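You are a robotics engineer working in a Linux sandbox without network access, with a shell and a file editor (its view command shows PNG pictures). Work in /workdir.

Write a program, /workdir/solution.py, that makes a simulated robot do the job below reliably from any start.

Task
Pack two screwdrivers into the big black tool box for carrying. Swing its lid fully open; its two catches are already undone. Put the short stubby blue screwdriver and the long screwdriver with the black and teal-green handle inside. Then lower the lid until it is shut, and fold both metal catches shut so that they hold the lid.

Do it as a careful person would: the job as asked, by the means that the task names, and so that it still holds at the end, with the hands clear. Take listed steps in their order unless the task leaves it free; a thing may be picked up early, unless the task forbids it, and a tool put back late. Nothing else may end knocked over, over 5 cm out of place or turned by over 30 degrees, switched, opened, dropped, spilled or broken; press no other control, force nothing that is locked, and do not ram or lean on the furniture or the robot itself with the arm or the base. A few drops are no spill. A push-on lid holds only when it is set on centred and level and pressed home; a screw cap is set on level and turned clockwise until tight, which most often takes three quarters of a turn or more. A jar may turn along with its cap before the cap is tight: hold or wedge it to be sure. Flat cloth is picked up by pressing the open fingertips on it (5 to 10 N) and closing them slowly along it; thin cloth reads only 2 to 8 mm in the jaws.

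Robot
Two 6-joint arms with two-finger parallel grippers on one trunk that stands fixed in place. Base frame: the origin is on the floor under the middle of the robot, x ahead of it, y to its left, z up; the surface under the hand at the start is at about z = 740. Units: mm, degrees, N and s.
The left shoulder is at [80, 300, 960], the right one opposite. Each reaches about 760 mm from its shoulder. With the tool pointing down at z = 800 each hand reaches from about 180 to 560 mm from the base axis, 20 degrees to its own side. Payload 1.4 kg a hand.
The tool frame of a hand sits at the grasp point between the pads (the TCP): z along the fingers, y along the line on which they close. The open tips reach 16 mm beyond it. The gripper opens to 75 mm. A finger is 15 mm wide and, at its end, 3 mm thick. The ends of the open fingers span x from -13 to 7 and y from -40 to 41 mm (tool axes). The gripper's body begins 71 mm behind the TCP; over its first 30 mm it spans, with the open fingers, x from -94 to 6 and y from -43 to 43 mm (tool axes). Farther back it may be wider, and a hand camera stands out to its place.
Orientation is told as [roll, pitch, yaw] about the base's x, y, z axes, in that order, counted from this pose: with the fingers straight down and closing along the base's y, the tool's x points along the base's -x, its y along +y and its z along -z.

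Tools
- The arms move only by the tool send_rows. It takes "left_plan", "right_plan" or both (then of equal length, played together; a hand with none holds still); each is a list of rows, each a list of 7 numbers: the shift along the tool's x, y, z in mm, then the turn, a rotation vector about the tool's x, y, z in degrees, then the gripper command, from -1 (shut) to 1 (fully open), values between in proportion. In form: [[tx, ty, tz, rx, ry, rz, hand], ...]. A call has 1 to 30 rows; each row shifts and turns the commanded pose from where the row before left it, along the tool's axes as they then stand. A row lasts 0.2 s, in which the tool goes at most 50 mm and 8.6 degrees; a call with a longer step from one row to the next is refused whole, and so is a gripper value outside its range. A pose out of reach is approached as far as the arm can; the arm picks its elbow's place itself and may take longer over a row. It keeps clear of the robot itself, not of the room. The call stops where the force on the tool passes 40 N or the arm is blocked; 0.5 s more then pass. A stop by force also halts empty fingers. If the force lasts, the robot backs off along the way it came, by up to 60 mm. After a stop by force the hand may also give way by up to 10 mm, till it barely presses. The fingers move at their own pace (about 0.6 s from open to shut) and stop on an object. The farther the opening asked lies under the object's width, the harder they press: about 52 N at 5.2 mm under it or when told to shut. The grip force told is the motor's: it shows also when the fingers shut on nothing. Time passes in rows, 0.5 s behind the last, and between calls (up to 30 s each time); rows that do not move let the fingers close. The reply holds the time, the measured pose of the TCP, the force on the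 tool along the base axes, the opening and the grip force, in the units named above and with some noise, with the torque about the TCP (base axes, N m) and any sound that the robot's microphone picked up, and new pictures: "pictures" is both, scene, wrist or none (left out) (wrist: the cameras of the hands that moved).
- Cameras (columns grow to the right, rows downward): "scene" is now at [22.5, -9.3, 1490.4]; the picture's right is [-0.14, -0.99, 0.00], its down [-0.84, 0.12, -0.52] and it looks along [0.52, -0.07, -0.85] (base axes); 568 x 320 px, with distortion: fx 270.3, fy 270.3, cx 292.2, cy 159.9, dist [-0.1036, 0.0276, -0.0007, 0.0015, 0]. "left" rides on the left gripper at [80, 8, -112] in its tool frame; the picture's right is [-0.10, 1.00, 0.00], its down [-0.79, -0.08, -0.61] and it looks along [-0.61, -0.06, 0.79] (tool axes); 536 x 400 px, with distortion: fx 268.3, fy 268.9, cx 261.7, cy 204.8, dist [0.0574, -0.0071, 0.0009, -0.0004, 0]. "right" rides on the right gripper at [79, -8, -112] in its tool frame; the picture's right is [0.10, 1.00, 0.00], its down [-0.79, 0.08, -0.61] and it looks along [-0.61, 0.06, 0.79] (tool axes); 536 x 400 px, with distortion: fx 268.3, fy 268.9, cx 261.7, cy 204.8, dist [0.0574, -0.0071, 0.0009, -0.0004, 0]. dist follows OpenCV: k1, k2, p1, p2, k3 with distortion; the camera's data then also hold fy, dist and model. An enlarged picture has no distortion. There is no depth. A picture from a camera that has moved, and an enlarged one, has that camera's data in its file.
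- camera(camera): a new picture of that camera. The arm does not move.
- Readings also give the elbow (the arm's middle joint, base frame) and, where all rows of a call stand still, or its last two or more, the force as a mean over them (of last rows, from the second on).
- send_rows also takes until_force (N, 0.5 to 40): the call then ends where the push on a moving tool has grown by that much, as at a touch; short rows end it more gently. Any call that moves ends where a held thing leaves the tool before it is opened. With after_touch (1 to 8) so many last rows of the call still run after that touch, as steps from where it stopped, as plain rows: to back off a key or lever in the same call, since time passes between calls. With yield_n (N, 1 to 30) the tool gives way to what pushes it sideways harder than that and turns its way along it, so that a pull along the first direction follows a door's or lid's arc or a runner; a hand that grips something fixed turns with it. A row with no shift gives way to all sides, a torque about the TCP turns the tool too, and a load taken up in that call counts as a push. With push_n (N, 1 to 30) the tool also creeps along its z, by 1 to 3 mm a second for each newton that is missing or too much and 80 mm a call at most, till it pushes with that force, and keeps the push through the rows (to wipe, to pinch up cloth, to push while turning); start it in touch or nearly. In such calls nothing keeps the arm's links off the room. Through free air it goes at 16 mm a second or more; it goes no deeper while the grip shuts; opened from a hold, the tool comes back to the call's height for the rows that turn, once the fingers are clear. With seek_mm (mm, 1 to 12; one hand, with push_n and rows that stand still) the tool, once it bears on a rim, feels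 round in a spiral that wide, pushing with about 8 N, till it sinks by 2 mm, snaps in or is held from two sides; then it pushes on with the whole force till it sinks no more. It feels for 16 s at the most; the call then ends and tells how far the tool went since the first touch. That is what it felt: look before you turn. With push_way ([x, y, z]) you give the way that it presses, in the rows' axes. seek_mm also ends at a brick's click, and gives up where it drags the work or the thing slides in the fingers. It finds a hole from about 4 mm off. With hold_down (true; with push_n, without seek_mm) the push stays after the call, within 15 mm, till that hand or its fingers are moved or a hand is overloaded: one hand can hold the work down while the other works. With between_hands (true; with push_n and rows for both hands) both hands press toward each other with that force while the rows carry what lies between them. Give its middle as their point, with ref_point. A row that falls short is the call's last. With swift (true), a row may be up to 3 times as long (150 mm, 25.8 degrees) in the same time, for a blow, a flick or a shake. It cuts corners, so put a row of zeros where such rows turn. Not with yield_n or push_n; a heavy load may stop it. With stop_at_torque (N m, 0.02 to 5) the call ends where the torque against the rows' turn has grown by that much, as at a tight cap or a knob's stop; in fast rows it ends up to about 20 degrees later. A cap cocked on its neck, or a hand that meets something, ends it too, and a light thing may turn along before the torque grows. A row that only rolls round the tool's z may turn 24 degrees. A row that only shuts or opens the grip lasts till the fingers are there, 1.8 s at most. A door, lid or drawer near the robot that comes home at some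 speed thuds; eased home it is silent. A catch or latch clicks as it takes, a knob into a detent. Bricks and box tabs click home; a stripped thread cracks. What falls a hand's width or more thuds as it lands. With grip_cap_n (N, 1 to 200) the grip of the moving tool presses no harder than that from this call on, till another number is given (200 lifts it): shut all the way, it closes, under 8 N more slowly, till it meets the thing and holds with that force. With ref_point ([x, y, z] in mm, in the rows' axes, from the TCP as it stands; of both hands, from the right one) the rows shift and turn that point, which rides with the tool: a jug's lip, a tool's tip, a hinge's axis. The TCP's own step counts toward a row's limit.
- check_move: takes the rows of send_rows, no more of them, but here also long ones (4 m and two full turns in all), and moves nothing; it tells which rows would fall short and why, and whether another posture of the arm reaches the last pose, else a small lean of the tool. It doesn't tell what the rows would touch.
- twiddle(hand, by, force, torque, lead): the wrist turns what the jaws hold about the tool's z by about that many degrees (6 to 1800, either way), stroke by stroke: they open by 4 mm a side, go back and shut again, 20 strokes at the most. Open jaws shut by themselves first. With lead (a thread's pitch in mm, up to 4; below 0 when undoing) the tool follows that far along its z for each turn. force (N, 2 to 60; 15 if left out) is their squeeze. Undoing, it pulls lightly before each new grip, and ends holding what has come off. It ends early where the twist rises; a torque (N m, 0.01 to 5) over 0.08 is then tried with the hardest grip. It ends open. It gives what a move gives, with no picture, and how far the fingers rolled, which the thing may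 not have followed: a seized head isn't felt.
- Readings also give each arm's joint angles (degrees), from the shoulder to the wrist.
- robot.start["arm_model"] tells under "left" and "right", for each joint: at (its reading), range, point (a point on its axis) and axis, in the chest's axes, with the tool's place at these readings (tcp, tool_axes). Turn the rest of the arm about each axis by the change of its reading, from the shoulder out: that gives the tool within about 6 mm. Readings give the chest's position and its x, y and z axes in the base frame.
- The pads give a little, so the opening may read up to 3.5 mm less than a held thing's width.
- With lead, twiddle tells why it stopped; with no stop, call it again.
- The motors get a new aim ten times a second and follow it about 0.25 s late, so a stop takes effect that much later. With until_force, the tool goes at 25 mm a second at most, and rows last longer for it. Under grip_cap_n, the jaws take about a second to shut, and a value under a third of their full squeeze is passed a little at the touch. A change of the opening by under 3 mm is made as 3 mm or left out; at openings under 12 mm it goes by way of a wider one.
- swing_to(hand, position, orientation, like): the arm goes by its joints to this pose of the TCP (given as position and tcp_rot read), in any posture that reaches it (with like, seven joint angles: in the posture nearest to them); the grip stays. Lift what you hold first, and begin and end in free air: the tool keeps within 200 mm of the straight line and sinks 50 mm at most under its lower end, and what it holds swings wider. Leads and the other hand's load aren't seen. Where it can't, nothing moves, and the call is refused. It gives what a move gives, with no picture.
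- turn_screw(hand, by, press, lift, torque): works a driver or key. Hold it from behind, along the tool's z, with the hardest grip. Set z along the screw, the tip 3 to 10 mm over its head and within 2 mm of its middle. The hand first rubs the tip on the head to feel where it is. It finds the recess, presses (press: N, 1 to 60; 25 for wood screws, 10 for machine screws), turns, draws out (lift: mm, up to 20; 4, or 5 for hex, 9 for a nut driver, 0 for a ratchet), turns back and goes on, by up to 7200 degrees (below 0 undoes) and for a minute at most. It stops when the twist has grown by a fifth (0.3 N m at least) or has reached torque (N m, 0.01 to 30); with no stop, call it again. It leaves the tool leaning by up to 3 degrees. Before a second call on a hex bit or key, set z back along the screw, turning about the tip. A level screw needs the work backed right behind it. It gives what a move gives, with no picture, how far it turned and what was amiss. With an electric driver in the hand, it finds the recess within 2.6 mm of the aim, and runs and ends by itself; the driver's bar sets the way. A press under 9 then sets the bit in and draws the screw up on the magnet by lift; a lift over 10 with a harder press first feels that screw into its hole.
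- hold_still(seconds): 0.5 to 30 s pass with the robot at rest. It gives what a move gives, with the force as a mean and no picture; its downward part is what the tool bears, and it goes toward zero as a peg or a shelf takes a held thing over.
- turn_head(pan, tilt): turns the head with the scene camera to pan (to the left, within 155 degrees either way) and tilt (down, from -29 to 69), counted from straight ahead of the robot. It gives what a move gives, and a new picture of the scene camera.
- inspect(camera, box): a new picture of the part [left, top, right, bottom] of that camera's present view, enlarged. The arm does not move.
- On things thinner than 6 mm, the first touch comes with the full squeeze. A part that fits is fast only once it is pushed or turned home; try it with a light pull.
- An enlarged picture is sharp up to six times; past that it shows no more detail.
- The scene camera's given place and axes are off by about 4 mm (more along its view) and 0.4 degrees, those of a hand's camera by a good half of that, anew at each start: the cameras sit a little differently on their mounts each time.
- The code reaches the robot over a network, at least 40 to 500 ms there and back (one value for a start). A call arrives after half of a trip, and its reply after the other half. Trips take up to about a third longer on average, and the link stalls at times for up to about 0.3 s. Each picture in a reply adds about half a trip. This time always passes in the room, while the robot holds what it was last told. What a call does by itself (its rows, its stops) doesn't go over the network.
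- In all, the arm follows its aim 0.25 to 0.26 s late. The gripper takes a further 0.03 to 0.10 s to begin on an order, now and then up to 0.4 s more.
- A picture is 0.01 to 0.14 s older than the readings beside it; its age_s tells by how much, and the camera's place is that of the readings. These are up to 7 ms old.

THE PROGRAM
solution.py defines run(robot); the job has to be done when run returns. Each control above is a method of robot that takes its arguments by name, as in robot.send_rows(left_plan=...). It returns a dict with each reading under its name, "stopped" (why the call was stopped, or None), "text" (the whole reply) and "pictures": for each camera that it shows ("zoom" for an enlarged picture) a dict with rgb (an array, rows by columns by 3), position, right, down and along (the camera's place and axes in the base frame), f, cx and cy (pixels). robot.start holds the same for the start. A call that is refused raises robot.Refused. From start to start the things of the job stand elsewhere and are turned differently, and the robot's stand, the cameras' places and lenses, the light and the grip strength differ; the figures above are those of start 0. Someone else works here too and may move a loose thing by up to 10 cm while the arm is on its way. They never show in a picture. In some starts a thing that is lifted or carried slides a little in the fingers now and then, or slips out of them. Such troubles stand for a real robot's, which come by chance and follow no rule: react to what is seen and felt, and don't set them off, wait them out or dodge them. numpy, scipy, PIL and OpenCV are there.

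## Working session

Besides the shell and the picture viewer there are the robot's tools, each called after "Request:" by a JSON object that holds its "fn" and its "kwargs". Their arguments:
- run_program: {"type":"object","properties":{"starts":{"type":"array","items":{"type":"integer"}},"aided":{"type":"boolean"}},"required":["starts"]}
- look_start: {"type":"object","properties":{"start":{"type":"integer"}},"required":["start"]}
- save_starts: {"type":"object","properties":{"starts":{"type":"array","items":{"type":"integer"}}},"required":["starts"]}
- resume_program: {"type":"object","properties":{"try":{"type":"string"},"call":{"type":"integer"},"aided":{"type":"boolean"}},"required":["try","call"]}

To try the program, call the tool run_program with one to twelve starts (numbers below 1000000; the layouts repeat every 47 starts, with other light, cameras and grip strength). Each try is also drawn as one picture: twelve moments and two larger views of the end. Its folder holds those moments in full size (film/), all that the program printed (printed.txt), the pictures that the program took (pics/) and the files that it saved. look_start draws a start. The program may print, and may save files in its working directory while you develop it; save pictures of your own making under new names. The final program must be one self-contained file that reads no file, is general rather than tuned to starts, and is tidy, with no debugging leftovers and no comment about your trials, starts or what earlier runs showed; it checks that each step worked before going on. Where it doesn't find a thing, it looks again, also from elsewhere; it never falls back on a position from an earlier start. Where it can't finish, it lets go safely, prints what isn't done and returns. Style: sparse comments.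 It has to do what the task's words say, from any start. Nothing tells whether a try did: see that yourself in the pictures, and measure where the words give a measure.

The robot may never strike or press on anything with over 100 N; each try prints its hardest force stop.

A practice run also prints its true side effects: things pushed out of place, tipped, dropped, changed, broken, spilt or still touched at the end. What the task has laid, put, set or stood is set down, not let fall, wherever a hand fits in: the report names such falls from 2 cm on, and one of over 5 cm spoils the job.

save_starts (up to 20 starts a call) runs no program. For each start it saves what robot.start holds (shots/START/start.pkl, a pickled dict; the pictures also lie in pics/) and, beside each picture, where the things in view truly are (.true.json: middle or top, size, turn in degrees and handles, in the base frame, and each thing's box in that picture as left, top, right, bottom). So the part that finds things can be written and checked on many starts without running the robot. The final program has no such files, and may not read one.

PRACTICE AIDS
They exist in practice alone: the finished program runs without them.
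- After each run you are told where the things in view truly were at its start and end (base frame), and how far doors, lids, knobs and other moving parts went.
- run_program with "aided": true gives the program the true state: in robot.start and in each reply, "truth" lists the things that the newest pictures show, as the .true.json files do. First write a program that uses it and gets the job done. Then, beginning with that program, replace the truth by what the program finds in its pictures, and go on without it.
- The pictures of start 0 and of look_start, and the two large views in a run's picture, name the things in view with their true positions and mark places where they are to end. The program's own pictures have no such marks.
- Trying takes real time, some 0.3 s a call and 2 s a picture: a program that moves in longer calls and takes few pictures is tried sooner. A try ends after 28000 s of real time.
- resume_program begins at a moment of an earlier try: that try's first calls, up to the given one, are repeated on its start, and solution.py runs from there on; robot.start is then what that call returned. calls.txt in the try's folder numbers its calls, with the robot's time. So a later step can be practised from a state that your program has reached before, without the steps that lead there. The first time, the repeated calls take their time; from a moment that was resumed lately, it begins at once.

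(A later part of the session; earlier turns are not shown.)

```bash
cd /workdir && cat src/e_eyes.py
```

```text
# ---------------------------------------------------------------- seeing

WOOD = np.array([0.15, -0.3])


class View:
    """A picture with its camera. The balls (x, y, z, radius) mark what the robot hides in it."""

    def __init__(self, picture, in_front=()):
        self.rgb = balanced(picture["rgb"].astype(np.float32))
        self.position = np.array(picture["position"], float)
        self.axes = np.array([picture[name] for name in ("right", "down", "along")], float).T
        self.focal = np.array([picture["f"], picture.get("fy", picture["f"])])
        self.centre = np.array([picture["cx"], picture["cy"]])
        self.dist = np.zeros(5) if picture.get("dist") is None else np.array(picture["dist"], float)
        self.open = np.ones(self.rgb.shape[:2], np.float32)
        for ball in in_front:
            depth = (ball[:3] - self.position) @ self.axes[:, 2]
            if depth > ball[3]:
                radius = int(self.focal[0] * ball[3] * norm(ball[:3] - self.position) / depth ** 2)
                cv2.circle(self.open, tuple(map(int, self.project(ball[:3]))), radius, 0, -1)

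    def project(self, points):
        d = (points - self.position) @ self.axes
        xy = d[..., :2] / np.maximum(d[..., 2:], 1)
        if self.dist.any():
            (k1, k2, p1, p2, _), r2 = self.dist, np.minimum((xy ** 2).sum(-1, keepdims=True), 6)
            xy = xy * (1 + k1 * r2 + k2 * r2 ** 2 + 2 * xy @ [[p2], [p1]]) + r2 * [p2, p1]
        return self.centre + self.focal * xy

    def on_plane(self, pixel, height):
        xy = cv2.undistortPoints(np.reshape((pixel - self.centre) / self.focal, (1, 1, 2)), np.eye(3), self.dist)
        ray = self.axes @ np.r_[xy.ravel(), 1]
        return self.position + ray * (height - self.position[2]) / min(ray[2], -0.05)

    def sample(self, layer, points):
        """The layer's values where the points appear; 0 outside the picture."""
        pixels = self.project(points).astype(np.float32).reshape(-1, points.shape[-2], 2)
        return cv2.remap(layer, pixels, None, cv2.INTER_LINEAR).reshape(points.shape[:-1] + layer.shape[2:])

    def smooth(self, width, near):
        """The colours, blurred over so many millimetres at the distance of a point."""
        return cv2.GaussianBlur(self.rgb, (0, 0), max(0.6, width * self.focal[0] / norm(near - self.position)))


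def glow(rgb):
    """Brightness on a logarithmic scale, with the warm colour of wood counting more than grey."""
    return np.log(np.maximum(2 * rgb[..., 0] - rgb[..., 2], rgb[..., 1]) + 12)


def tint(rgb):
    """A colour apart from its brightness: red and blue against green, on a logarithmic scale."""
    logs = np.log(rgb + 10)
    return logs[..., ::2] - logs[..., 1:2]


def wood_colour(rgb):
    """The colour of well-lit wood among these, or None where there is hardly any."""
    red, green, blue = np.moveaxis(rgb, -1, 0)
    warm = rgb[(red > 1.3 * blue + 10) & (green > 0.65 * red) & (red < 250)]
    return np.median(warm[warm[:, 1] >= np.median(warm[:, 1])], 0) if len(warm) > 0.02 * red.size else None


def balanced(rgb):
    """Takes out a camera's colour cast, judged by the table's wood."""
    wood = wood_colour(rgb[::3, ::3])
    red, blue = (0, 0) if wood is None else np.clip(WOOD - tint(wood), -0.08, 0.08)
    return rgb * np.exp([red, 0, blue], dtype=np.float32)


def hue_match(rgb, hue):
    """How strongly colours lean toward this tint, from 0 to 1."""
    way, tints = unit(hue), tint(rgb)
    aside = np.abs(tints @ [-way[1], way[0]])
    return np.clip((tints @ way - 1.2 * aside) / norm(hue), 0, 1).astype(np.float32)


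def edge_strength(inner, outer):
    """Mean step from dark to bright across an outline, and the share of the outline in sight.

    The samples hold the glow first and the view's openness last."""
    seen = np.minimum(inner[..., -1], outer[..., -1]) > 0.99
    return (np.tanh(outer[..., 0] - inner[..., 0]) * seen).mean(-1), seen.mean(-1)


class TableMap:
    """Where a view shows the table's bare top, within a range of x and y."""
    CELL = 3.0

    def __init__(self, view, low, high):
        x, y = np.mgrid[low[0]:high[0]:self.CELL, low[1]:high[1]:self.CELL]
        self.cells, self.eye = np.dstack([x, y, np.full_like(x, TABLE)]), view.position
        rgb = view.sample(view.smooth(1.5, self.cells.mean((0, 1))), self.cells)
        seen = view.sample(view.open, self.cells) > 0.99
        self.wood = wood_colour(rgb[seen])
        if self.wood is None:
            raise Trouble("the table is not in view")
        self.bare = cv2.morphologyEx(np.uint8(seen & self.like_wood(rgb)), cv2.MORPH_OPEN, np.ones((5, 5))) > 0

    def like_wood(self, rgb):
        red, blue = np.moveaxis(tint(rgb) - tint(self.wood), -1, 0)
        return (np.abs(red) < 0.2) & (blue < 0.12) & (blue > -0.3) & (rgb[..., 1] > 0.5 * self.wood[1])

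    def forget(self, balls, margin):
        """Counts as bare what these balls hide."""
        rays = unit(self.cells - self.eye)
        for ball in balls:
            self.bare |= np.linalg.norm(np.cross(rays, ball[:3] - self.eye), axis=-1) < ball[3] + margin

    def is_bare(self, balls, margin):
        taken = self.cells[~self.bare][:, None, :2]
        return bool((np.linalg.norm(taken - balls[:, :2], axis=-1) > balls[:, 3] + margin).all())


def cuboid_edges(low, high, upright, top, bottom):
    """Samples along a cuboid's rounded edges: centre of the rounding, the two faces' normals, its radius."""
    rows, ends = [], np.array([low, high], float)
    for a, b, c in (0, 1, 2), (1, 2, 0), (2, 0, 1):
        for i, j in np.ndindex(2, 2):
            normals = np.eye(3)[[b, c]] * [[2 * i - 1], [2 * j - 1]]
            radius = upright if a == 2 else top if normals[:, 2].sum() > 0 else bottom
            for place in np.linspace(low[a] + 12, high[a] - 12, 2 + int((high[a] - low[a]) / 13)):
                point = np.zeros(3)
                point[[a, b, c]] = place, ends[i, b], ends[j, c]
                rows.append(np.r_[point - radius * normals.sum(0), normals.ravel(), radius])
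    return np.array(rows)


def box_outline(view, box):
    """Points of the box's outline in this view with their outward normals, and which belong to the lid."""
    a, b = box.HALF_LENGTH, box.HALF_WIDTH
    parts = [(cuboid_edges([-a, -b, 0], [a, b, box.RIM], 14, 1, 10), box.origin, box.axes),
             (cuboid_edges([-a, -b, box.RIM], [a, b, box.TOP], 14, 8, 1), *box.hinged(box.HINGE, box.lid))]
    found = []
    for k, (edges, origin, axes) in enumerate(parts):
        points, one, other = origin + edges[:, :3] @ axes.T, edges[:, 3:6] @ axes.T, edges[:, 6:9] @ axes.T
        ray = points - view.position
        first, second = ((face * ray).sum(1, keepdims=True) for face in (one, other))
        normals = unit(np.abs(second) * one + np.abs(first) * other)
        points = points + edges[:, 9:] * normals
        beside = points + 6 * normals + np.linspace(-450, 450, 91)[:, None, None] * unit(ray)
        covered = np.min([block.distance(beside) for block in box.solids() + box.fittings()], (0, 1)) < 0
        found.append(np.c_[points, normals, np.full(len(points), k)][((first * second)[:, 0] < 0) & ~covered])
    found = np.concatenate(found)
    return found[:, :3], found[:, 3:6], found[:, 6] > 0


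def fit_box(view, box, shift, yaw, lid, width, samples=400):
    """Moves the box within these bounds until its outline, blurred so wide, parts dark from bright."""
    points, normals, on_lid = box_outline(view, box)
    pairs = box.local(points + np.multiply.outer([-width, width], normals)) - box.HINGE
    layer = np.dstack([glow(view.smooth(width / 2, box.origin)), view.open])

    def cost(x, y, turned, swung):
        local = np.where(on_lid[:, None], pairs @ turn([-1, 0, 0], swung)[:, None], pairs) + box.HINGE
        places = local @ (box.axes.T @ turn(UP, -turned))[:, None] + (box.origin + np.c_[x, y, 0 * x])[:, None, None]
        strength, seen = edge_strength(*np.moveaxis(view.sample(layer, places), 1, 0))
        return -strength / (0.75 * seen + 0.25)

    swing = max(-lid, -box.lid), min(lid, box.OPEN - box.lid)
    (x, y, turned, swung), least = search(cost, (-shift, shift), (-shift, shift), (-yaw, yaw), swing,
                                          samples=samples, rounds=5)
    return Box(box.x + x, box.y + y, box.yaw + turned, box.side, box.lid + swung), -least


def catches_seen(view, box, table):
    """How clearly the open catches and the lid's lip show on the side where this box has them."""
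    rim = [((side * 20, 104, height), (side, 0, 0)) for side in (-1, 1) for height in range(115, 146, 5)]
    rim += [((place, 104, 148), (0, 0, 1)) for place in range(-15, 16, 5)]
    lip = [((place, 121, 130), (0, 1, 0)) for place in range(-35, 36, 5)]
    origin, axes = box.hinged(box.CATCH_PIVOT, -box.CATCH_OPEN)
    parts = [(rim, origin + place * box.along, axes) for place in box.CATCHES] + [(lip, box.origin, box.axes)]
    rgb, score = view.smooth(1.2, box.origin), 0.0
    for edge, origin, axes in parts:
        points, normals = np.moveaxis(np.array(edge, float), 1, 0)
        pairs = origin + (points + np.multiply.outer([-5, 5], normals)) @ axes.T
        sight = pairs[0] + np.linspace(0, 0.25, 40)[:, None, None] * (view.position - pairs[0])
        seen = np.min([block.distance(sight) for block in box.solids()], (0, 1)) > 0
        inner, outer = view.sample(rgb, pairs)
        step = np.tanh(np.linalg.norm(np.log((outer + 12) / (inner + 12)), axis=1) / 0.4)
        score += (step - 0.4 - table.like_wood(inner))[seen].sum() / len(points)
    return score


def handle_outline(kind, origin, way, eye):
    """Points of a handle's outline as seen from the eye, with their outward normals. Works on stacks."""
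    place, radius = np.array(kind.PROFILE, float).T
    sides, ends = np.linspace(place[0], place[-1], 7 + int(np.ptp(place) / 14)), np.arange(30, 151, 20)
    along = np.r_[sides, sides, [place[0]] * len(ends), [place[-1]] * len(ends)]
    around = np.radians(np.r_[0 * sides, 0 * sides + 180, -ends, ends])[:, None]
    centres = origin[:, None] + along[:, None] * way[:, None]
    ray = unit(centres - eye)
    across = unit(np.cross(way[:, None], ray))
    normals = np.cos(around) * across + np.sin(around) * np.cross(ray, across)
    radial = unit(normals - (normals @ way[:, :, None]) * way[:, None])
    return centres + (np.interp(along, place, radius)[:, None] - 5) * radial + 5 * normals, normals


def fit_driver(view, driver, shift, rise, yaw, width):
    """Moves a screwdriver within these bounds onto its image. Also rates its outline, colour and shaft."""
    kind, rgb = type(driver), view.smooth(width / 2, driver.origin)
    layer = np.dstack([glow(rgb), hue_match(rgb, kind.HUE), view.open])
    logs = np.log(view.smooth(width / 3, driver.origin) + 12)

    def rate(x, y, z, turned):
        origin, way = driver.origin + np.c_[x, y, z], heading(driver.yaw + turned)
        points, normals = handle_outline(kind, origin, way, view.position)
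        inner, outer, beyond = (view.sample(layer, points + step * normals) for step in (-width, width, 9))
        strength, seen = edge_strength(inner, outer)
        across = unit(np.cross(way, origin - view.position))[:, None]
        band, shaft = (origin[:, None] + np.linspace(*span, 6)[:, None] * way[:, None]
                       for span in (kind.BAND, kind.SHAFT))
        colour = np.mean([view.sample(layer, band + 5 * UP + side * across)[..., 1] for side in (-7, 0, 7)], (0, 2))
        left, middle, right = (view.sample(logs, shaft + side * across) for side in (-7, 0, 7))
        steps = np.linalg.norm([middle - left, middle - right, left - right], axis=-1)
        ridge = np.tanh((steps[:2].min(0) - steps[2] / 2) / 0.3).mean(1)
        return np.array([strength / (0.7 * seen + 0.3), colour - 2 * beyond[..., 1].mean(1), ridge])

    values, _ = search(lambda *values: -np.dot([1, 0.5, 0.15], rate(*values)), (-shift, shift), (-shift, shift),
                       (-rise, rise), (-yaw, yaw), samples=300, rounds=6)
    return kind(driver.origin + values[:3], turn(UP, driver.yaw + values[3])), rate(*values[:, None])[:, 0]


def coloured_spots(view, kind, near):
    """Places on the table where the view shows a patch of the screwdriver's colour, the strongest first."""
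    match = hue_match(view.smooth(3, near), kind.HUE) * view.open
    spots = []
    for level in 0.6, 0.25:
        count, labels, stats, centres = cv2.connectedComponentsWithStats(np.uint8(match > level))
        found = []
        for k in range(1, count):
            spot = view.on_plane(centres[k], TABLE + kind.RADIUS + 6) - 6 * UP
            area = stats[k, cv2.CC_STAT_AREA] * (norm(spot - view.position) / view.focal[0]) ** 2
            if 120 < area < 3500 and 150 < spot[0] < 950 and all(norm(spot - other) > 25 for other in spots):
                found.append((min(area, 900) * match[labels == k].mean(), spot))
        spots += [spot for _, spot in sorted(found, key=lambda entry: -entry[0])[:4]]
    return spots


def best_driver(view, kind, box, last, rise):
    """The screwdriver in this view, or None. Where it was last seen, a fainter likeness will do."""
    best, most = None, 0.0
    band, near = np.mean(kind.BAND), last.origin if last else box.origin
    groups = [[fit_driver(view, kind(spot - band * heading(yaw), turn(UP, yaw)), 8 + 0.4 * band, rise, 35, 4)
               for yaw in range(0, 360, 60)] for spot in coloured_spots(view, kind, near)]
    if last:
        groups.append([fit_driver(view, kind(last.origin, turn(UP, last.yaw)), 28, rise, 20, 4)])
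    for fits in groups:
        for driver, _ in sorted(fits, key=lambda fit: -np.dot([1, 0.5, 0.15], fit[1]))[:2]:
            driver, (outline, colour, shaft) = fit_driver(view, driver, 6, rise / 2, 8, 2)
            stayed = bool(last) and norm(driver.origin - last.origin) < 40
            boxed = box.lid > 90 and box.holds(driver.origin)
            likeness = outline + 0.15 * shaft + 0.2 * stayed + 0.6 * boxed - kind.LIKENESS
            likeness += 0.1 * (driver.axes[:, 0] @ last.axes[:, 0] if last else 0)
            log('   fit', kind.NAME[:4], driver.origin, driver.yaw, *(round(100 * v) for v in (outline, colour, shaft, likeness)))  # DEV
            if colour > (0.12 if stayed and outline > 0.4 else 0.35) and likeness > most:
                best, most = driver, likeness
    return best


class Eyes:
    HEAD = [(0, 52), (-15, 48), (15, 48), (0, 42)]
    SURE = 0.2

    def __init__(self, robot, arms):
        self.robot, self.arms, self.looks, self.wide = robot, arms, 0, None

    def scene(self, reply, name):
        shot(name, reply, self.arms)  # DEV
        balls = np.concatenate([arm.kin.balls(arm.q, arm.shape()) for arm in self.arms])
        return View(reply["pictures"][name], balls + [0, 0, 0, 12])

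    def wrist(self, arm):
        reply = self.robot.camera(camera=arm.side)
        shot(arm.side, reply, self.arms)  # DEV
        return View(reply["pictures"][arm.side])

    def turn_head(self):
        pan, tilt = self.HEAD[self.looks % len(self.HEAD)]
        self.looks += 1
        self.wide = self.scene(self.robot.turn_head(pan=pan, tilt=tilt), "scene")

    def zoom(self, points):
        pixels, size = self.wide.project(np.array(points, float)), np.array(self.wide.rgb.shape[1::-1])
        low, high = np.clip(pixels.min(0), 0, size - 40), np.clip(pixels.max(0), 40, size)
        return self.scene(self.robot.inspect(camera="scene", box=[int(v) for v in (*low, *high)]), "zoom")

    def zoom_table(self, low, high):
        return self.zoom([[x, y, TABLE] for x in (low[0], high[0]) for y in (low[1], high[1])])

    def zoom_box(self, box, margin, height):
        return self.zoom(box.at([[along * (box.HALF_LENGTH + margin), across * (150 + margin), up]
                                 for along in (-1, 1) for across in (-1, 1) for up in (0, height)]))

    def map_table(self, low, high):
        return TableMap(self.zoom_table(low, high), low, high)

    def right_bound(self, arm):
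        """The y up to which the table is free of tall things, as the hand's camera sees it from above."""
        table = TableMap(self.wrist(arm), arm.p[:2] + [20, -300], arm.p[:2] + [140, 120])
        reached = table.cells[0, table.bare.mean(0) > 0.3, 1]
        return min([*(reached + 32), arm.p[1] - 30])

    def find_box(self):
        self.turn_head()
        box = fit_box(self.wide, Box(600, 50, 0, 1), 250, 30, 0, 18, 15000)[0]
        box = fit_box(self.wide, box, 30, 6, 0, 8)[0]
        view = self.zoom_box(box, 15, box.TOP)
        box, score = fit_box(view, fit_box(view, box, 12, 3, 0, 5)[0], 5, 1, 0, 2.5)
        table = TableMap(view, box.origin - 300, box.origin + 300)
        sides = [Box(box.x, box.y, box.yaw, side) for side in (1, -1)]
        left, right = (max(catches_seen(view, box.shifted(slip * box.along), table) for slip in (-6, -3, 0, 3))
                       for box in sides)
        log('box', box.origin, box.yaw, score * 100, left * 100, right * 100)  # DEV
        if score < self.SURE or abs(left - right) < 0.4 / self.looks:
            raise Trouble("the box and its catches cannot be made out")
        return sides[int(right > left)]

    def follow_box(self, box, lids):
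        """Where the box stands now, its lid shut or near one of the other angles given; None if it isn't seen."""
        view = self.zoom_box(box, 50, 330 if any(lids) else box.TOP)
        fits = []
        for lid in lids:
            play = 18 if lid else 0
            stayed, score = fit_box(view, box.with_lid(lid), 0.7, 0.15, play, 2.5)
            fits.append((stayed, score + 0.02))
            for guess in box.with_lid(lid), fit_box(view, box.with_lid(lid), 130, 20, 0, 16, 3000)[0]:
                fits.append(fit_box(view, fit_box(view, guess, 22, 5, play, 7)[0], 7, 1.5, play / 4, 2.5))
        box, score = max(fits, key=lambda fit: fit[1] - 0.0005 * norm(fit[0].origin - box.origin))
        log('   seen box', box.origin[:2], box.yaw, box.lid, round(100 * score), [round(100 * s) for _, s in fits], boxerr(box))  # DEV
        return box if score > self.SURE else None

    def find_driver(self, kind, box, last):
        for right, left in (box.y - 480, box.y - 60), (box.y - 130, box.y + 400):
            driver = best_driver(self.zoom_table((box.x - 330, right), (box.x + 170, left)), kind, box, last, 0)
            if driver:
                return driver
        return None

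    def sight_driver(self, arm, kind, box, last):
        view = self.wrist(arm)
        view.position -= arm.kin.DROOP
        return best_driver(view, kind, box, last, 20)
```

```bash
cd /workdir && cat src/f_job.py; cat devtrace.py
```

```text
# ---------------------------------------------------------------- the job

NO_LOAD = np.zeros((0, 4))


class Job:
    BAR_AIMS = (0, 14, -14, 26, -26)
    CATCH_AIMS = [(0, 0), (-14, 4), (14, 4), (0, -8), (0, 10), (-24, -4), (24, -4)]
    SQUEEZES = [(95, 0), (125, -8), (145, 8)]  # the command's lead, the place along the box

    def __init__(self, robot):
        self.robot = robot
        self.left, self.right = Arm(robot, "left"), Arm(robot, "right")
        self.eyes = Eyes(robot, (self.left, self.right))
        self.box = self.wall = self.front_arm = self.back_arm = None
        self.touched_at, self.drift = None, np.zeros(3)
        self.grip, self.bar_misses, self.bar_offsets = None, 0, {}
        self.drivers, self.held, self.astray = {}, None, set()
        self.felt, self.put_misses = np.zeros(3), 0
        self.catches, self.catch_misses = [Box.CATCH_OPEN] * 2, 0

    # ------------------------------------------------------------ looking and getting about

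    def survey(self):
        if self.wall is None:
            bound = self.eyes.right_bound(self.right)
            self.wall = Block("wall", np.zeros(3), np.eye(3), [230, -1000, 0], [1300, bound, 1130])
            log('bound', bound)  # DEV
        self.box = self.eyes.find_box()
        self.front_arm, self.back_arm = (self.left, self.right)[::self.box.side]
        for kind in Stubby, Long:
            self.locate(kind)

    def note_box(self, box):
        """Takes the box's new place, and sums up how far the robot itself has shifted it."""
        if self.touched_at is not None:
            self.drift, self.touched_at = self.drift + box.origin - self.touched_at, None
        self.box = box
        return box

    def look_at_box(self, *lids):
        seen = self.eyes.follow_box(self.box, lids or (0.0, Box.OPEN))
        if not seen:
            self.eyes.turn_head()
            seen = self.eyes.follow_box(self.box, (0.0, 35.0, 70.0, Box.OPEN))
        if not seen:
            self.withdraw()
            raise Trouble("the box cannot be made out")
        return self.note_box(seen)

    def confirm_box(self, planned):
        box = self.look_at_box(planned.lid)
        if norm(box.origin - planned.origin) > 18 or abs(box.yaw - planned.yaw) > 5 or abs(box.lid - planned.lid) > 9:
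            raise Trouble("the box has been moved")
        return box

    def look_for(self, kind, spot):
        lookout = Lookout(self.right.kin, spot, self.box.blocks(self.catches) + [self.wall])
        log('lookout', spot, lookout.cost, lookout.values)  # DEV
        if lookout.cost < 40:
            with suppress(Trouble):
                self.travel(self.right, *lookout.pose(spot))
                return self.eyes.sight_driver(self.right, kind, self.box, self.drivers.get(kind))
        return None

    def locate(self, kind):
        """Finds a screwdriver with the head's camera, or else with the hand's from a row of places."""
        last = self.drivers.get(kind)
        driver = self.eyes.find_driver(kind, self.box, last)
        if not driver:
            self.withdraw()
            driver = self.eyes.find_driver(kind, self.look_at_box(), last)
        spots = [last.origin] if last else []
        spots += [self.box.at([along, 0, 20]) for along in (-110, 40) if self.box.lid > 90]
        spots += [self.box.origin + [x, y, 15] for y in (-190, -320) for x in (-60, -220, 80)]
        for spot in spots:
            driver = driver or self.look_for(kind, spot)
        if not driver:
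            raise Trouble(f"the {kind.NAME} is nowhere to be seen")
        log('located', kind.NAME, drivererr(driver))  # DEV
        self.drivers[kind] = driver
        self.astray.discard(kind)
        return driver

    def travel(self, arm, p, R):
        other = self.left if arm is self.right else self.right
        balls = other.kin.balls(other.q, other.shape())[:-6]
        hand = Block("hand", np.zeros(3), np.eye(3), (balls[:, :3] - balls[:, 3:]).min(0),
                     (balls[:, :3] + balls[:, 3:]).max(0))
        arm.travel(p, R, self.box.blocks(self.catches) + [self.wall, slab(60), hand])
        arm.settle(p, R)

    def park(self, arm):
        p, R = Rest(arm.kin, self.box, self.wall).pose(arm.kin)
        if norm(p - arm.p) > 30:
            self.travel(arm, p, R)

    def withdraw(self):
        for arm in self.left, self.right:
            self.park(arm)

    # ------------------------------------------------------------ lid

    def take_bar(self, farthest):
        arm, planned = self.back_arm, self.box
        self.empty_hand()
        self.park(self.front_arm)
        self.grip = grip = BarGrip(arm.kin, farthest, [self.wall])
        log('grip', grip.cost, grip.values, grip.widest(planned))  # DEV
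        arm.set_opening(grip.widest(planned), grip_cap_n=200)
        _, R, hover = grip.pose(planned, planned.lid)
        aim = self.bar_offsets.get(planned.lid > 50, 0.0) + self.BAR_AIMS[self.bar_misses % len(self.BAR_AIMS)]
        aside = aim * planned.side * R[:, 1]
        self.travel(arm, hover + aside, R)
        box = self.confirm_box(planned)
        p, R, hover = grip.pose(box, box.lid)
        self.eyes.wrist(arm)  # DEV
        self.touched_at = box.origin
        arm.line(p + aside + 0.5 * (hover - p), R)
        arm.line(p + aside, R, 6)
        arm.settle(p + aside, R, 6, 1)
        arm.set_opening(0, grip_cap_n=12)
        self.bar_misses = 0 if self.holds_bar() else self.bar_misses + 1
        if self.bar_misses:
            self.leave_bar()
            raise Trouble("the hand missed the lid's bar")

    def holds_bar(self):
        return 9 < self.back_arm.width < 22

    def leave_bar(self):
        arm = self.back_arm
        arm.relax()
        p, R, hover = self.grip.pose(self.box, self.box.lid)
        if self.holds_bar():
            self.bar_offsets[self.box.lid > 50] = np.clip(self.box.side * R[:, 1] @ (arm.p - p), -25, 25)
            log('bar offsets', self.bar_offsets, arm.p - p)  # DEV
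        arm.set_opening(self.grip.OPENING - 8, grip_cap_n=200)
        arm.line(arm.p + 1.2 * (hover - p))

    def sweep(self, goal):
        """Leads the held bar along its arc, a little beyond the goal and slowly at the end."""
        arm, box = self.back_arm, self.box
        offset = arm.p - self.grip.pose(box, box.lid)[0]
        log('offset', offset)  # DEV
        way, span = np.sign(goal - box.lid), abs(goal - box.lid)
        angles = goal + way * np.r_[np.arange(-span, -14, 1.2), np.arange(-min(span, 14), 4, 0.6 if goal else 0.3)]
        poses = [(p + offset, R) for p, R, _ in (self.grip.pose(box, lid) for lid in angles)]
        reached, self.touched_at = 0, box.origin
        for _ in range(3):
            with suppress(Trouble):
                arm.glide(poses[reached:], forces=[box.lifting_force(lid) for lid in angles[reached:]])
                reached = -1
                break
            reached = int(np.argmin([norm(p - arm.p) for p, _ in poses]))
            if not self.holds_bar():
                break
        self.box = box.with_lid(np.clip(angles[reached], 0, box.OPEN))

    def swing_lid(self, goal):
        if abs(self.look_at_box().lid - goal) < 4:
            return
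        self.take_bar(self.box)
        for _ in range(3):
            self.sweep(goal)
            seen = self.box.lid > 50 and self.holds_bar() and self.eyes.follow_box(self.box, (self.box.lid,))
            if not seen or abs(self.note_box(seen).lid - goal) < 4:
                break
        self.leave_bar()
        if abs(self.look_at_box().lid - goal) > 4:
            raise Trouble(f"the lid stands at {self.box.lid:.0f} degrees")

    def open_lid(self):
        for kind in self.drivers:
            self.make_room(kind)
        self.swing_lid(Box.OPEN)

    def slide_box(self, shift):
        """Draws the shut box by its bar along the table."""
        self.take_bar(max(self.box, self.box.shifted(shift), key=lambda box: box.x))
        arm, steps = self.back_arm, np.linspace(0, 1, 2 + int(norm(shift) / 5))
        try:
            arm.set_opening(0, grip_cap_n=200)
            arm.glide([(arm.p + t * shift, arm.R) for t in steps], forces=[5.5 * unit(shift) - UP] * len(steps))
            self.box = self.box.shifted(shift)
        finally:
            self.leave_bar()
        self.park(arm)
        self.look_at_box(0.0)

    # ------------------------------------------------------------ screwdrivers

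    def around(self, box, kind):
        """What stands in the way of handling this screwdriver."""
        return box.blocks() + [self.wall] + [d.block(8) for other, d in self.drivers.items() if other is not kind]

    def picks(self, driver, box):
        blocks = self.around(box, type(driver))
        picks = [Pick(self.right.kin, driver, tilt, grasp, blocks) for tilt in Pick.TILTS for grasp in driver.GRASPS]
        return sorted(picks, key=lambda pick: pick.cost)

    def plan_put(self, driver, p, R):
        box = self.box.shifted(self.felt)
        return Put(self.right.kin, box, type(driver), driver.hold(p, R), self.around(box, type(driver)))

    def plan_transfer(self, driver):
        best, least = None, np.inf
        for pick in self.picks(driver, self.box):
            if pick.cost + 2 < least:
                cost = pick.cost + self.plan_put(driver, *pick.pose(driver)[:2]).cost
                best, least = (pick, cost) if cost < least else (best, least)
        return best

    def make_room(self, kind):
        """Lays a screwdriver a little aside if the open lid would bar the way to it."""
        self.empty_hand()
        driver = self.locate(kind) if kind in self.astray else self.drivers[kind]
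        opened = self.box.with_lid(Box.OPEN)
        cramped = self.picks(driver, opened)[0].cost
        if self.box.holds(driver.origin) or cramped < Pick.CRAMPED:
            return
        self.withdraw()
        table = self.eyes.map_table(driver.origin[:2] - 200, driver.origin[:2] + 260)
        table.forget(driver.beads(), 12)
        shifts = [np.array([x, y, 0.0]) for x in range(-90, 31, 30) for y in range(-90, 91, 15)]
        free = [shift for shift in shifts if table.is_bare(driver.shifted(shift).footprint(), 6)]
        costs = [self.picks(driver.shifted(shift), opened)[0].cost + 0.05 * norm(shift) for shift in free]
        log('room', cramped, len(free), min(costs + [1e3]), free[int(np.argmin(costs))] if free else None)  # DEV
        if not free or min(costs) > 0.7 * cramped:
            return
        self.swing_lid(0.0)
        self.take(kind, lambda driver: self.picks(driver, self.box)[0])
        self.lay_aside(free[int(np.argmin(costs))])
        self.park(self.right)
        self.locate(kind)

    def take(self, kind, choose):
        """Picks a screwdriver off the table. Keeps its pose as the jaws shut, with the hand's."""
        arm, driver = self.right, self.drivers[kind]
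        pick = choose(driver)
        log('pick', kind.NAME, pick.cost, pick.tilt, pick.grasp, pick.values)  # DEV
        if pick.cost > Pick.HOPELESS:
            self.astray.add(kind)
            raise Trouble(f"the hand cannot get at the {kind.NAME}")
        self.park(self.left)
        arm.set_opening(Pick.OPENING, grip_cap_n=200)
        _, R, hover = pick.pose(driver)
        self.travel(arm, hover, R)
        seen = self.eyes.sight_driver(arm, kind, self.box, driver)
        log('sighted', drivererr(seen))  # DEV
        if not seen:
            self.astray.add(kind)
            raise Trouble(f"the {kind.NAME} is not where it was")
        self.drivers[kind] = seen
        if norm((seen.origin - driver.origin)[:2]) > 28 or seen.axes[:, 0] @ driver.axes[:, 0] < 0.97:
            raise Trouble(f"the {kind.NAME} has been moved")
        p, R, hover = pick.pose(seen)
        near = p + 0.4 * (hover - p)
        arm.line(near, R)
        arm.settle(near, R, 3)
        self.astray.add(kind)
        arm.line(p - 4 * UP, R, 5)
        arm.relax()
        arm.set_opening(0)
        log('grasp miss', arm.p - p)  # DEV
        self.held = seen, arm.p, arm.R
        arm.load = kind.balls(arm.R.T @ (seen.origin - arm.p), arm.R.T @ seen.axes) + [0, 0, 0, 6]
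        if not self.holding():
            arm.set_opening(Pick.OPENING)
        arm.line(hover + 10 * UP, R)
        self.eyes.wrist(arm)  # DEV
        self.check_hold(kind)

    def holding(self):
        if self.right.opening > 0 or not 20 < self.right.width < 42:
            self.held, self.right.load = None, NO_LOAD
        return self.held is not None

    def check_hold(self, kind):
        if not self.holding():
            raise Trouble(f"the {kind.NAME} is not in the hand")

    def set_down(self, driver, low, near, high):
        """Lowers the held screwdriver to the pose that it has as driver, and lets go."""
        arm, kind, (p, R) = self.right, type(driver), low
        arm.line(*near)
        arm.line(p - 10 * UP, R, 5)
        log('put miss', arm.p - p)  # DEV
        self.check_hold(kind)
        if arm.p[2] > p[2] + np.clip(6 * self.put_misses, 16, 36):
            self.put_misses += 1
            self.felt = np.clip(self.felt + self.feel_box(), -30, 30)
            log('felt', self.felt)  # DEV
            arm.line(*high)
            raise Trouble(f"the {kind.NAME} does not get down to the ground")
        arm.relax()
        arm.set_opening(Put.OPENING)
        self.drivers[kind], self.held, arm.load, self.put_misses = driver, None, NO_LOAD, 0
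        arm.line(*high)

    def feel_box(self):
        """The least shift of the box that explains why the right hand gets no lower."""
        arm, blocks = self.right, self.box.shifted(self.felt).blocks()
        balls = arm.kin.balls(arm.q, arm.shape()) - [0, 0, 6, 0]

        def cost(x, y):
            return (gaps(balls - np.c_[x, y, 0 * x, 0 * x][:, None], blocks) + 5) ** 2 + 0.01 * (x ** 2 + y ** 2)

        shift, least = search(cost, (-25, 25), (-25, 25), samples=400, rounds=4)
        return np.r_[shift, 0] * (least < 60)

    def lay_aside(self, shift):
        driver, p, R = self.held
        low, near, high = ((p + shift + rise * unit(UP - R[:, 2]), R) for rise in (0, 35, 70))
        self.travel(self.right, *high)
        self.set_down(driver.shifted(shift), low, near, high)

    def empty_hand(self):
        if self.holding():
            self.lay_aside(np.zeros(3))

    def pack(self, kind):
        if self.look_at_box().lid < 90 or not self.holding():
            self.make_room(kind)
            if self.box.holds(self.drivers[kind].origin):
                return
            self.swing_lid(Box.OPEN)
            self.take(kind, self.plan_transfer)
        planned = self.look_at_box(Box.OPEN)
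        put = self.plan_put(*self.held)
        log('put', put.cost, put.values)  # DEV
        self.travel(self.right, *put.way(planned.shifted(self.felt), [1])[0])
        self.check_hold(kind)
        self.touched_at = self.confirm_box(planned).origin
        self.eyes.wrist(self.right)  # DEV
        box = self.box.shifted(self.felt)
        laid = put.laid(box)
        self.set_down(kind(*laid), *put.way(box, (0, 0.25, 1)))
        seen = self.look_for(kind, laid[0]) or self.eyes.find_driver(kind, box, None)
        log('packed', drivererr(seen), box.local(laid[0]), seen and box.local(seen.origin))  # DEV
        if seen and not box.holds(seen.origin):
            raise Trouble(f"the {kind.NAME} is not in the box")
        self.astray.discard(kind)

    # ------------------------------------------------------------ catches

    def plan_pinch(self, box, k):
        catches = [4.0 if i == k else angle for i, angle in enumerate(self.catches)]
        return Pinch(self.front_arm.kin, box, k, box.blocks(catches) + [self.wall, slab(45)])

    def draw_near(self, k):
        """Slides the box toward the robot as far as it takes to bring a catch within reach."""
        box, costs = self.box, {0: self.plan_pinch(self.box, k).cost}
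        bearable = Pinch.EASY if self.catch_misses > 1 else Pinch.STRAINED
        if costs[0] < bearable:
            return
        self.withdraw()
        end = box.at([-box.HALF_LENGTH, 0, 0])[:2]
        table = self.eyes.map_table(end - 160, end + [30, 160])
        for pull in range(20, 121, 20):
            strip = box.at([[-box.HALF_LENGTH - pull, across, 0] for across in range(-90, 91, 15)])
            if pull > 40 and not table.is_bare(np.c_[strip, np.full(len(strip), 8)], 0):
                break
            costs[pull] = self.plan_pinch(box.shifted(-pull * box.along), k).cost
            if costs[pull] < bearable / 2:
                break
        log('pulls', costs)  # DEV
        if min(costs, key=costs.get):
            self.slide_box(-min(costs, key=costs.get) * box.along)

    def fold_catch(self, k):
        clicks = self.front_arm.clicks
        try:
            if self.catches[k]:
                self.press_catch(k, clicks)
        finally:
            if self.front_arm.clicks > clicks:
                self.catches[k] = 0.0
        if self.catches[k]:
            self.catch_misses += 1
            raise Trouble("the catch does not click")

    def press_catch(self, k, clicks):
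        arm, other = self.front_arm, self.back_arm
        self.look_at_box(0.0)
        self.draw_near(k)
        planned, pinch = self.box, self.plan_pinch(self.box, k)
        brace = Brace(other.kin, planned, k, planned.blocks(self.catches) + [self.wall, slab(45)])
        log('pinch', k, pinch.cost, pinch.values, brace.cost, brace.values)  # DEV
        R, (_, facing, behind) = pinch.axes(planned), brace.pose(planned)
        for hand, pose in (other, (behind, facing)), (arm, (pinch.fold(planned)[0], R)):
            hand.set_opening(0, grip_cap_n=200)
            self.travel(hand, *pose)
        box = self.confirm_box(planned)
        self.eyes.wrist(arm)  # DEV
        self.touched_at = box.origin
        other.line(brace.pose(box)[0] + 4 * box.front, facing, 6)
        box = box.shifted(box.axes[:, :2] @ self.CATCH_AIMS[self.catch_misses % len(self.CATCH_AIMS)])
        way = [arm.p] + pinch.fold(box)
        arm.glide([(a + t * (b - a), R) for a, b in zip(way, way[1:]) for t in (0.33, 0.67, 1)])
        for lead, place in self.SQUEEZES:
            if arm.clicks == clicks:
                self.squeeze(pinch, box.shifted(place * box.along), lead)
        other.line(behind, facing)

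    def squeeze(self, pinch, box, lead):
        """Presses the catch against the bracing hand, one fingertip on the lid, and shuts the jaws over its edge."""
        arm, other = self.front_arm, self.back_arm
        p, R, hover = pinch.pose(box)
        arm.line(hover, R)
        arm.set_opening(pinch.OPENING)
        arm.settle(hover, R)
        arm.line(p - 15 * UP, R, 6)
        self.eyes.wrist(arm)  # DEV
        on_lid, on_catch = pinch.tips(box, pinch.OPENING - 20)
        give = arm.kin.give(arm.q, on_lid, -0.6 * UP) + arm.kin.give(arm.q, on_catch, -box.front)
        force = min(lead / norm(arm.kin.forward(arm.q + give)[0] - arm.p), lead / 7)
        shares = force * np.array([0.25, 0.45, 0.65, 0.85] + [1] * 5 + [0.75, 0.5, 0.25, 0])
        openings = [pinch.OPENING - step for step in (0, 0, 4, 8, 11, 13)] + [pinch.SHUT] * 7
        counter = other.kin.give(other.q, Brace.TIP, box.front)
        arm.send({arm: arm.pressing(give, shares, openings), other: other.pressing(counter, shares, [0] * 13)})
        log('squeeze', lead, 0, force, arm.clicks)  # DEV
        arm.line(hover, R)

    def restore_box(self):
        self.withdraw()
        self.look_at_box(0.0)
        log('drift', self.drift)  # DEV
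        if norm(self.drift) > 28:
            self.slide_box(-self.drift)
            if norm(self.drift) > 32:
                raise Trouble("the box is not back in its place")

    # ------------------------------------------------------------ all in all

    def persist(self, step, attempts=8):
        for _ in range(attempts):
            try:
                step()
                return True
            except (Trouble, self.robot.Refused) as trouble:
                print(f"Hitch: {trouble}.")
                log('TROUBLE', trouble)  # DEV
        return False

    def let_go(self):
        if self.box is not None:
            self.persist(self.empty_hand, 2)
            self.persist(self.withdraw, 2)


def run(robot):
    job = Job(robot)
    steps = [("finding the box and the screwdrivers", job.survey),
             ("opening the lid", job.open_lid),
             ("packing the stubby screwdriver", lambda: job.pack(Stubby)),
             ("packing the long screwdriver", lambda: job.pack(Long)),
             ("shutting the lid", lambda: job.swing_lid(0.0)),
             ("folding the near catch", lambda: job.fold_catch(0)),
             ("folding the far catch", lambda: job.fold_catch(1)),
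             ("leaving the box in its place", job.restore_box),
             ("drawing the hands back", job.withdraw)]
    for i, (_, step) in enumerate(steps):
        if not job.persist(step):
            job.let_go()
            print("Not done: " + "; ".join(name for name, _ in steps[i:]) + ".")
            return
    print("Both screwdrivers are in the box, its lid is shut and both catches have clicked.")


import pickle
np.set_printoptions(precision=1, suppress=True, linewidth=200)
LOG = open('log.txt', 'w', buffering=1); DATA = open('data.pkl', 'wb', buffering=0); SHOTS = open('shots.pkl', 'wb', buffering=0)
TRUTH = {}
def log(*a): print(*[round(float(x), 1) if isinstance(x, float) else x for x in a], file=LOG)
def tr(reply):
    TRUTH.update({t['name']: t for t in reply.get('truth', [])})
    return TRUTH
def trace(a, pose):
    r = a.reply; T = tr(r); s = ''
    if 'tool box' in T: s += f" box {T['tool box']['centre'][:2]} {T['tool box']['yaw']}"
    for n in ('tool box lid', 'tool box left catch', 'tool box right catch'):
        if n in T: s += f" {T[n]['now']}"
    for n in ('stubby screwdriver', 'screwdriver'):
        if n in T and a.side == 'right' and norm(T[n]['centre'] - a.p) < 150: s += f" {n[:4]}{np.round(T[n]['centre']).astype(int)}{T[n]['yaw']:.0f}/{T[n]['tilt']}"
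    skip = ('left_', 'right_', 'chest', 'head', 'time', 'right joints', 'left joints', 'stops so')
    extra = [l for l in r['text'].split('\n') if not l.startswith(skip)]
    DATA.write(pickle.dumps((a.side, pose[0], pose[1], {k: v for k, v in r.items() if k not in ('pictures',)})))
    log(f"  {a.side[0]} t{r['time_s']} p{np.round(a.p).astype(int)} lag{np.round(a.p-pose[0]).astype(int)} F{np.round(r[a.side+'_ft_force']).astype(int)} w{a.width}{s}", r['stopped'] or '', *extra)
def shot(what, reply, arms):
    SHOTS.write(pickle.dumps(dict(what=what, pics={k: {**p, 'rgb': cv2.imencode('.png', p['rgb'])[1]} for k, p in reply['pictures'].items()}, truth=dict(tr(reply)), q=[a.q for a in arms], width=[a.width for a in arms], p=[a.p for a in arms], R=[a.R for a in arms])))
def truebox(T):
    c = np.array(T['tool box']['centre']); a = np.array(T['tool box left catch']['pivot']); b = np.array(T['tool box right catch']['pivot'])
    d = (b - a) * np.sign((b - a)[0])
    return Box(c[0], c[1], np.degrees(np.arctan2(d[1], d[0])), 1 if (a + b)[1] / 2 > c[1] else -1, T['tool box lid']['now'])
def truedriver(T, kind):
    t = T['stubby screwdriver' if kind is Stubby else 'screwdriver']
    yaw = (t['yaw'] - 90 + 90) % 180 - 90
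    return kind(np.array(t['centre']) - (16 if kind is Stubby else 70) * heading(yaw), turn(UP, yaw))

def boxerr(box):
    if 'tool box left catch' not in TRUTH: return ''
    t = truebox(TRUTH); return f"ERR {box.origin[:2] - t.origin[:2]} {box.yaw - t.yaw:.1f} {box.lid - t.lid:.1f}"
def drivererr(d):
    if not d or 'stubby screwdriver' not in TRUTH: return d and f"{d.origin} {d.yaw:.0f}"
    t = truedriver(TRUTH, type(d)); return f"{d.origin} {d.yaw:.0f} ERR {d.origin - t.origin} {d.yaw - t.yaw:.1f}"
```

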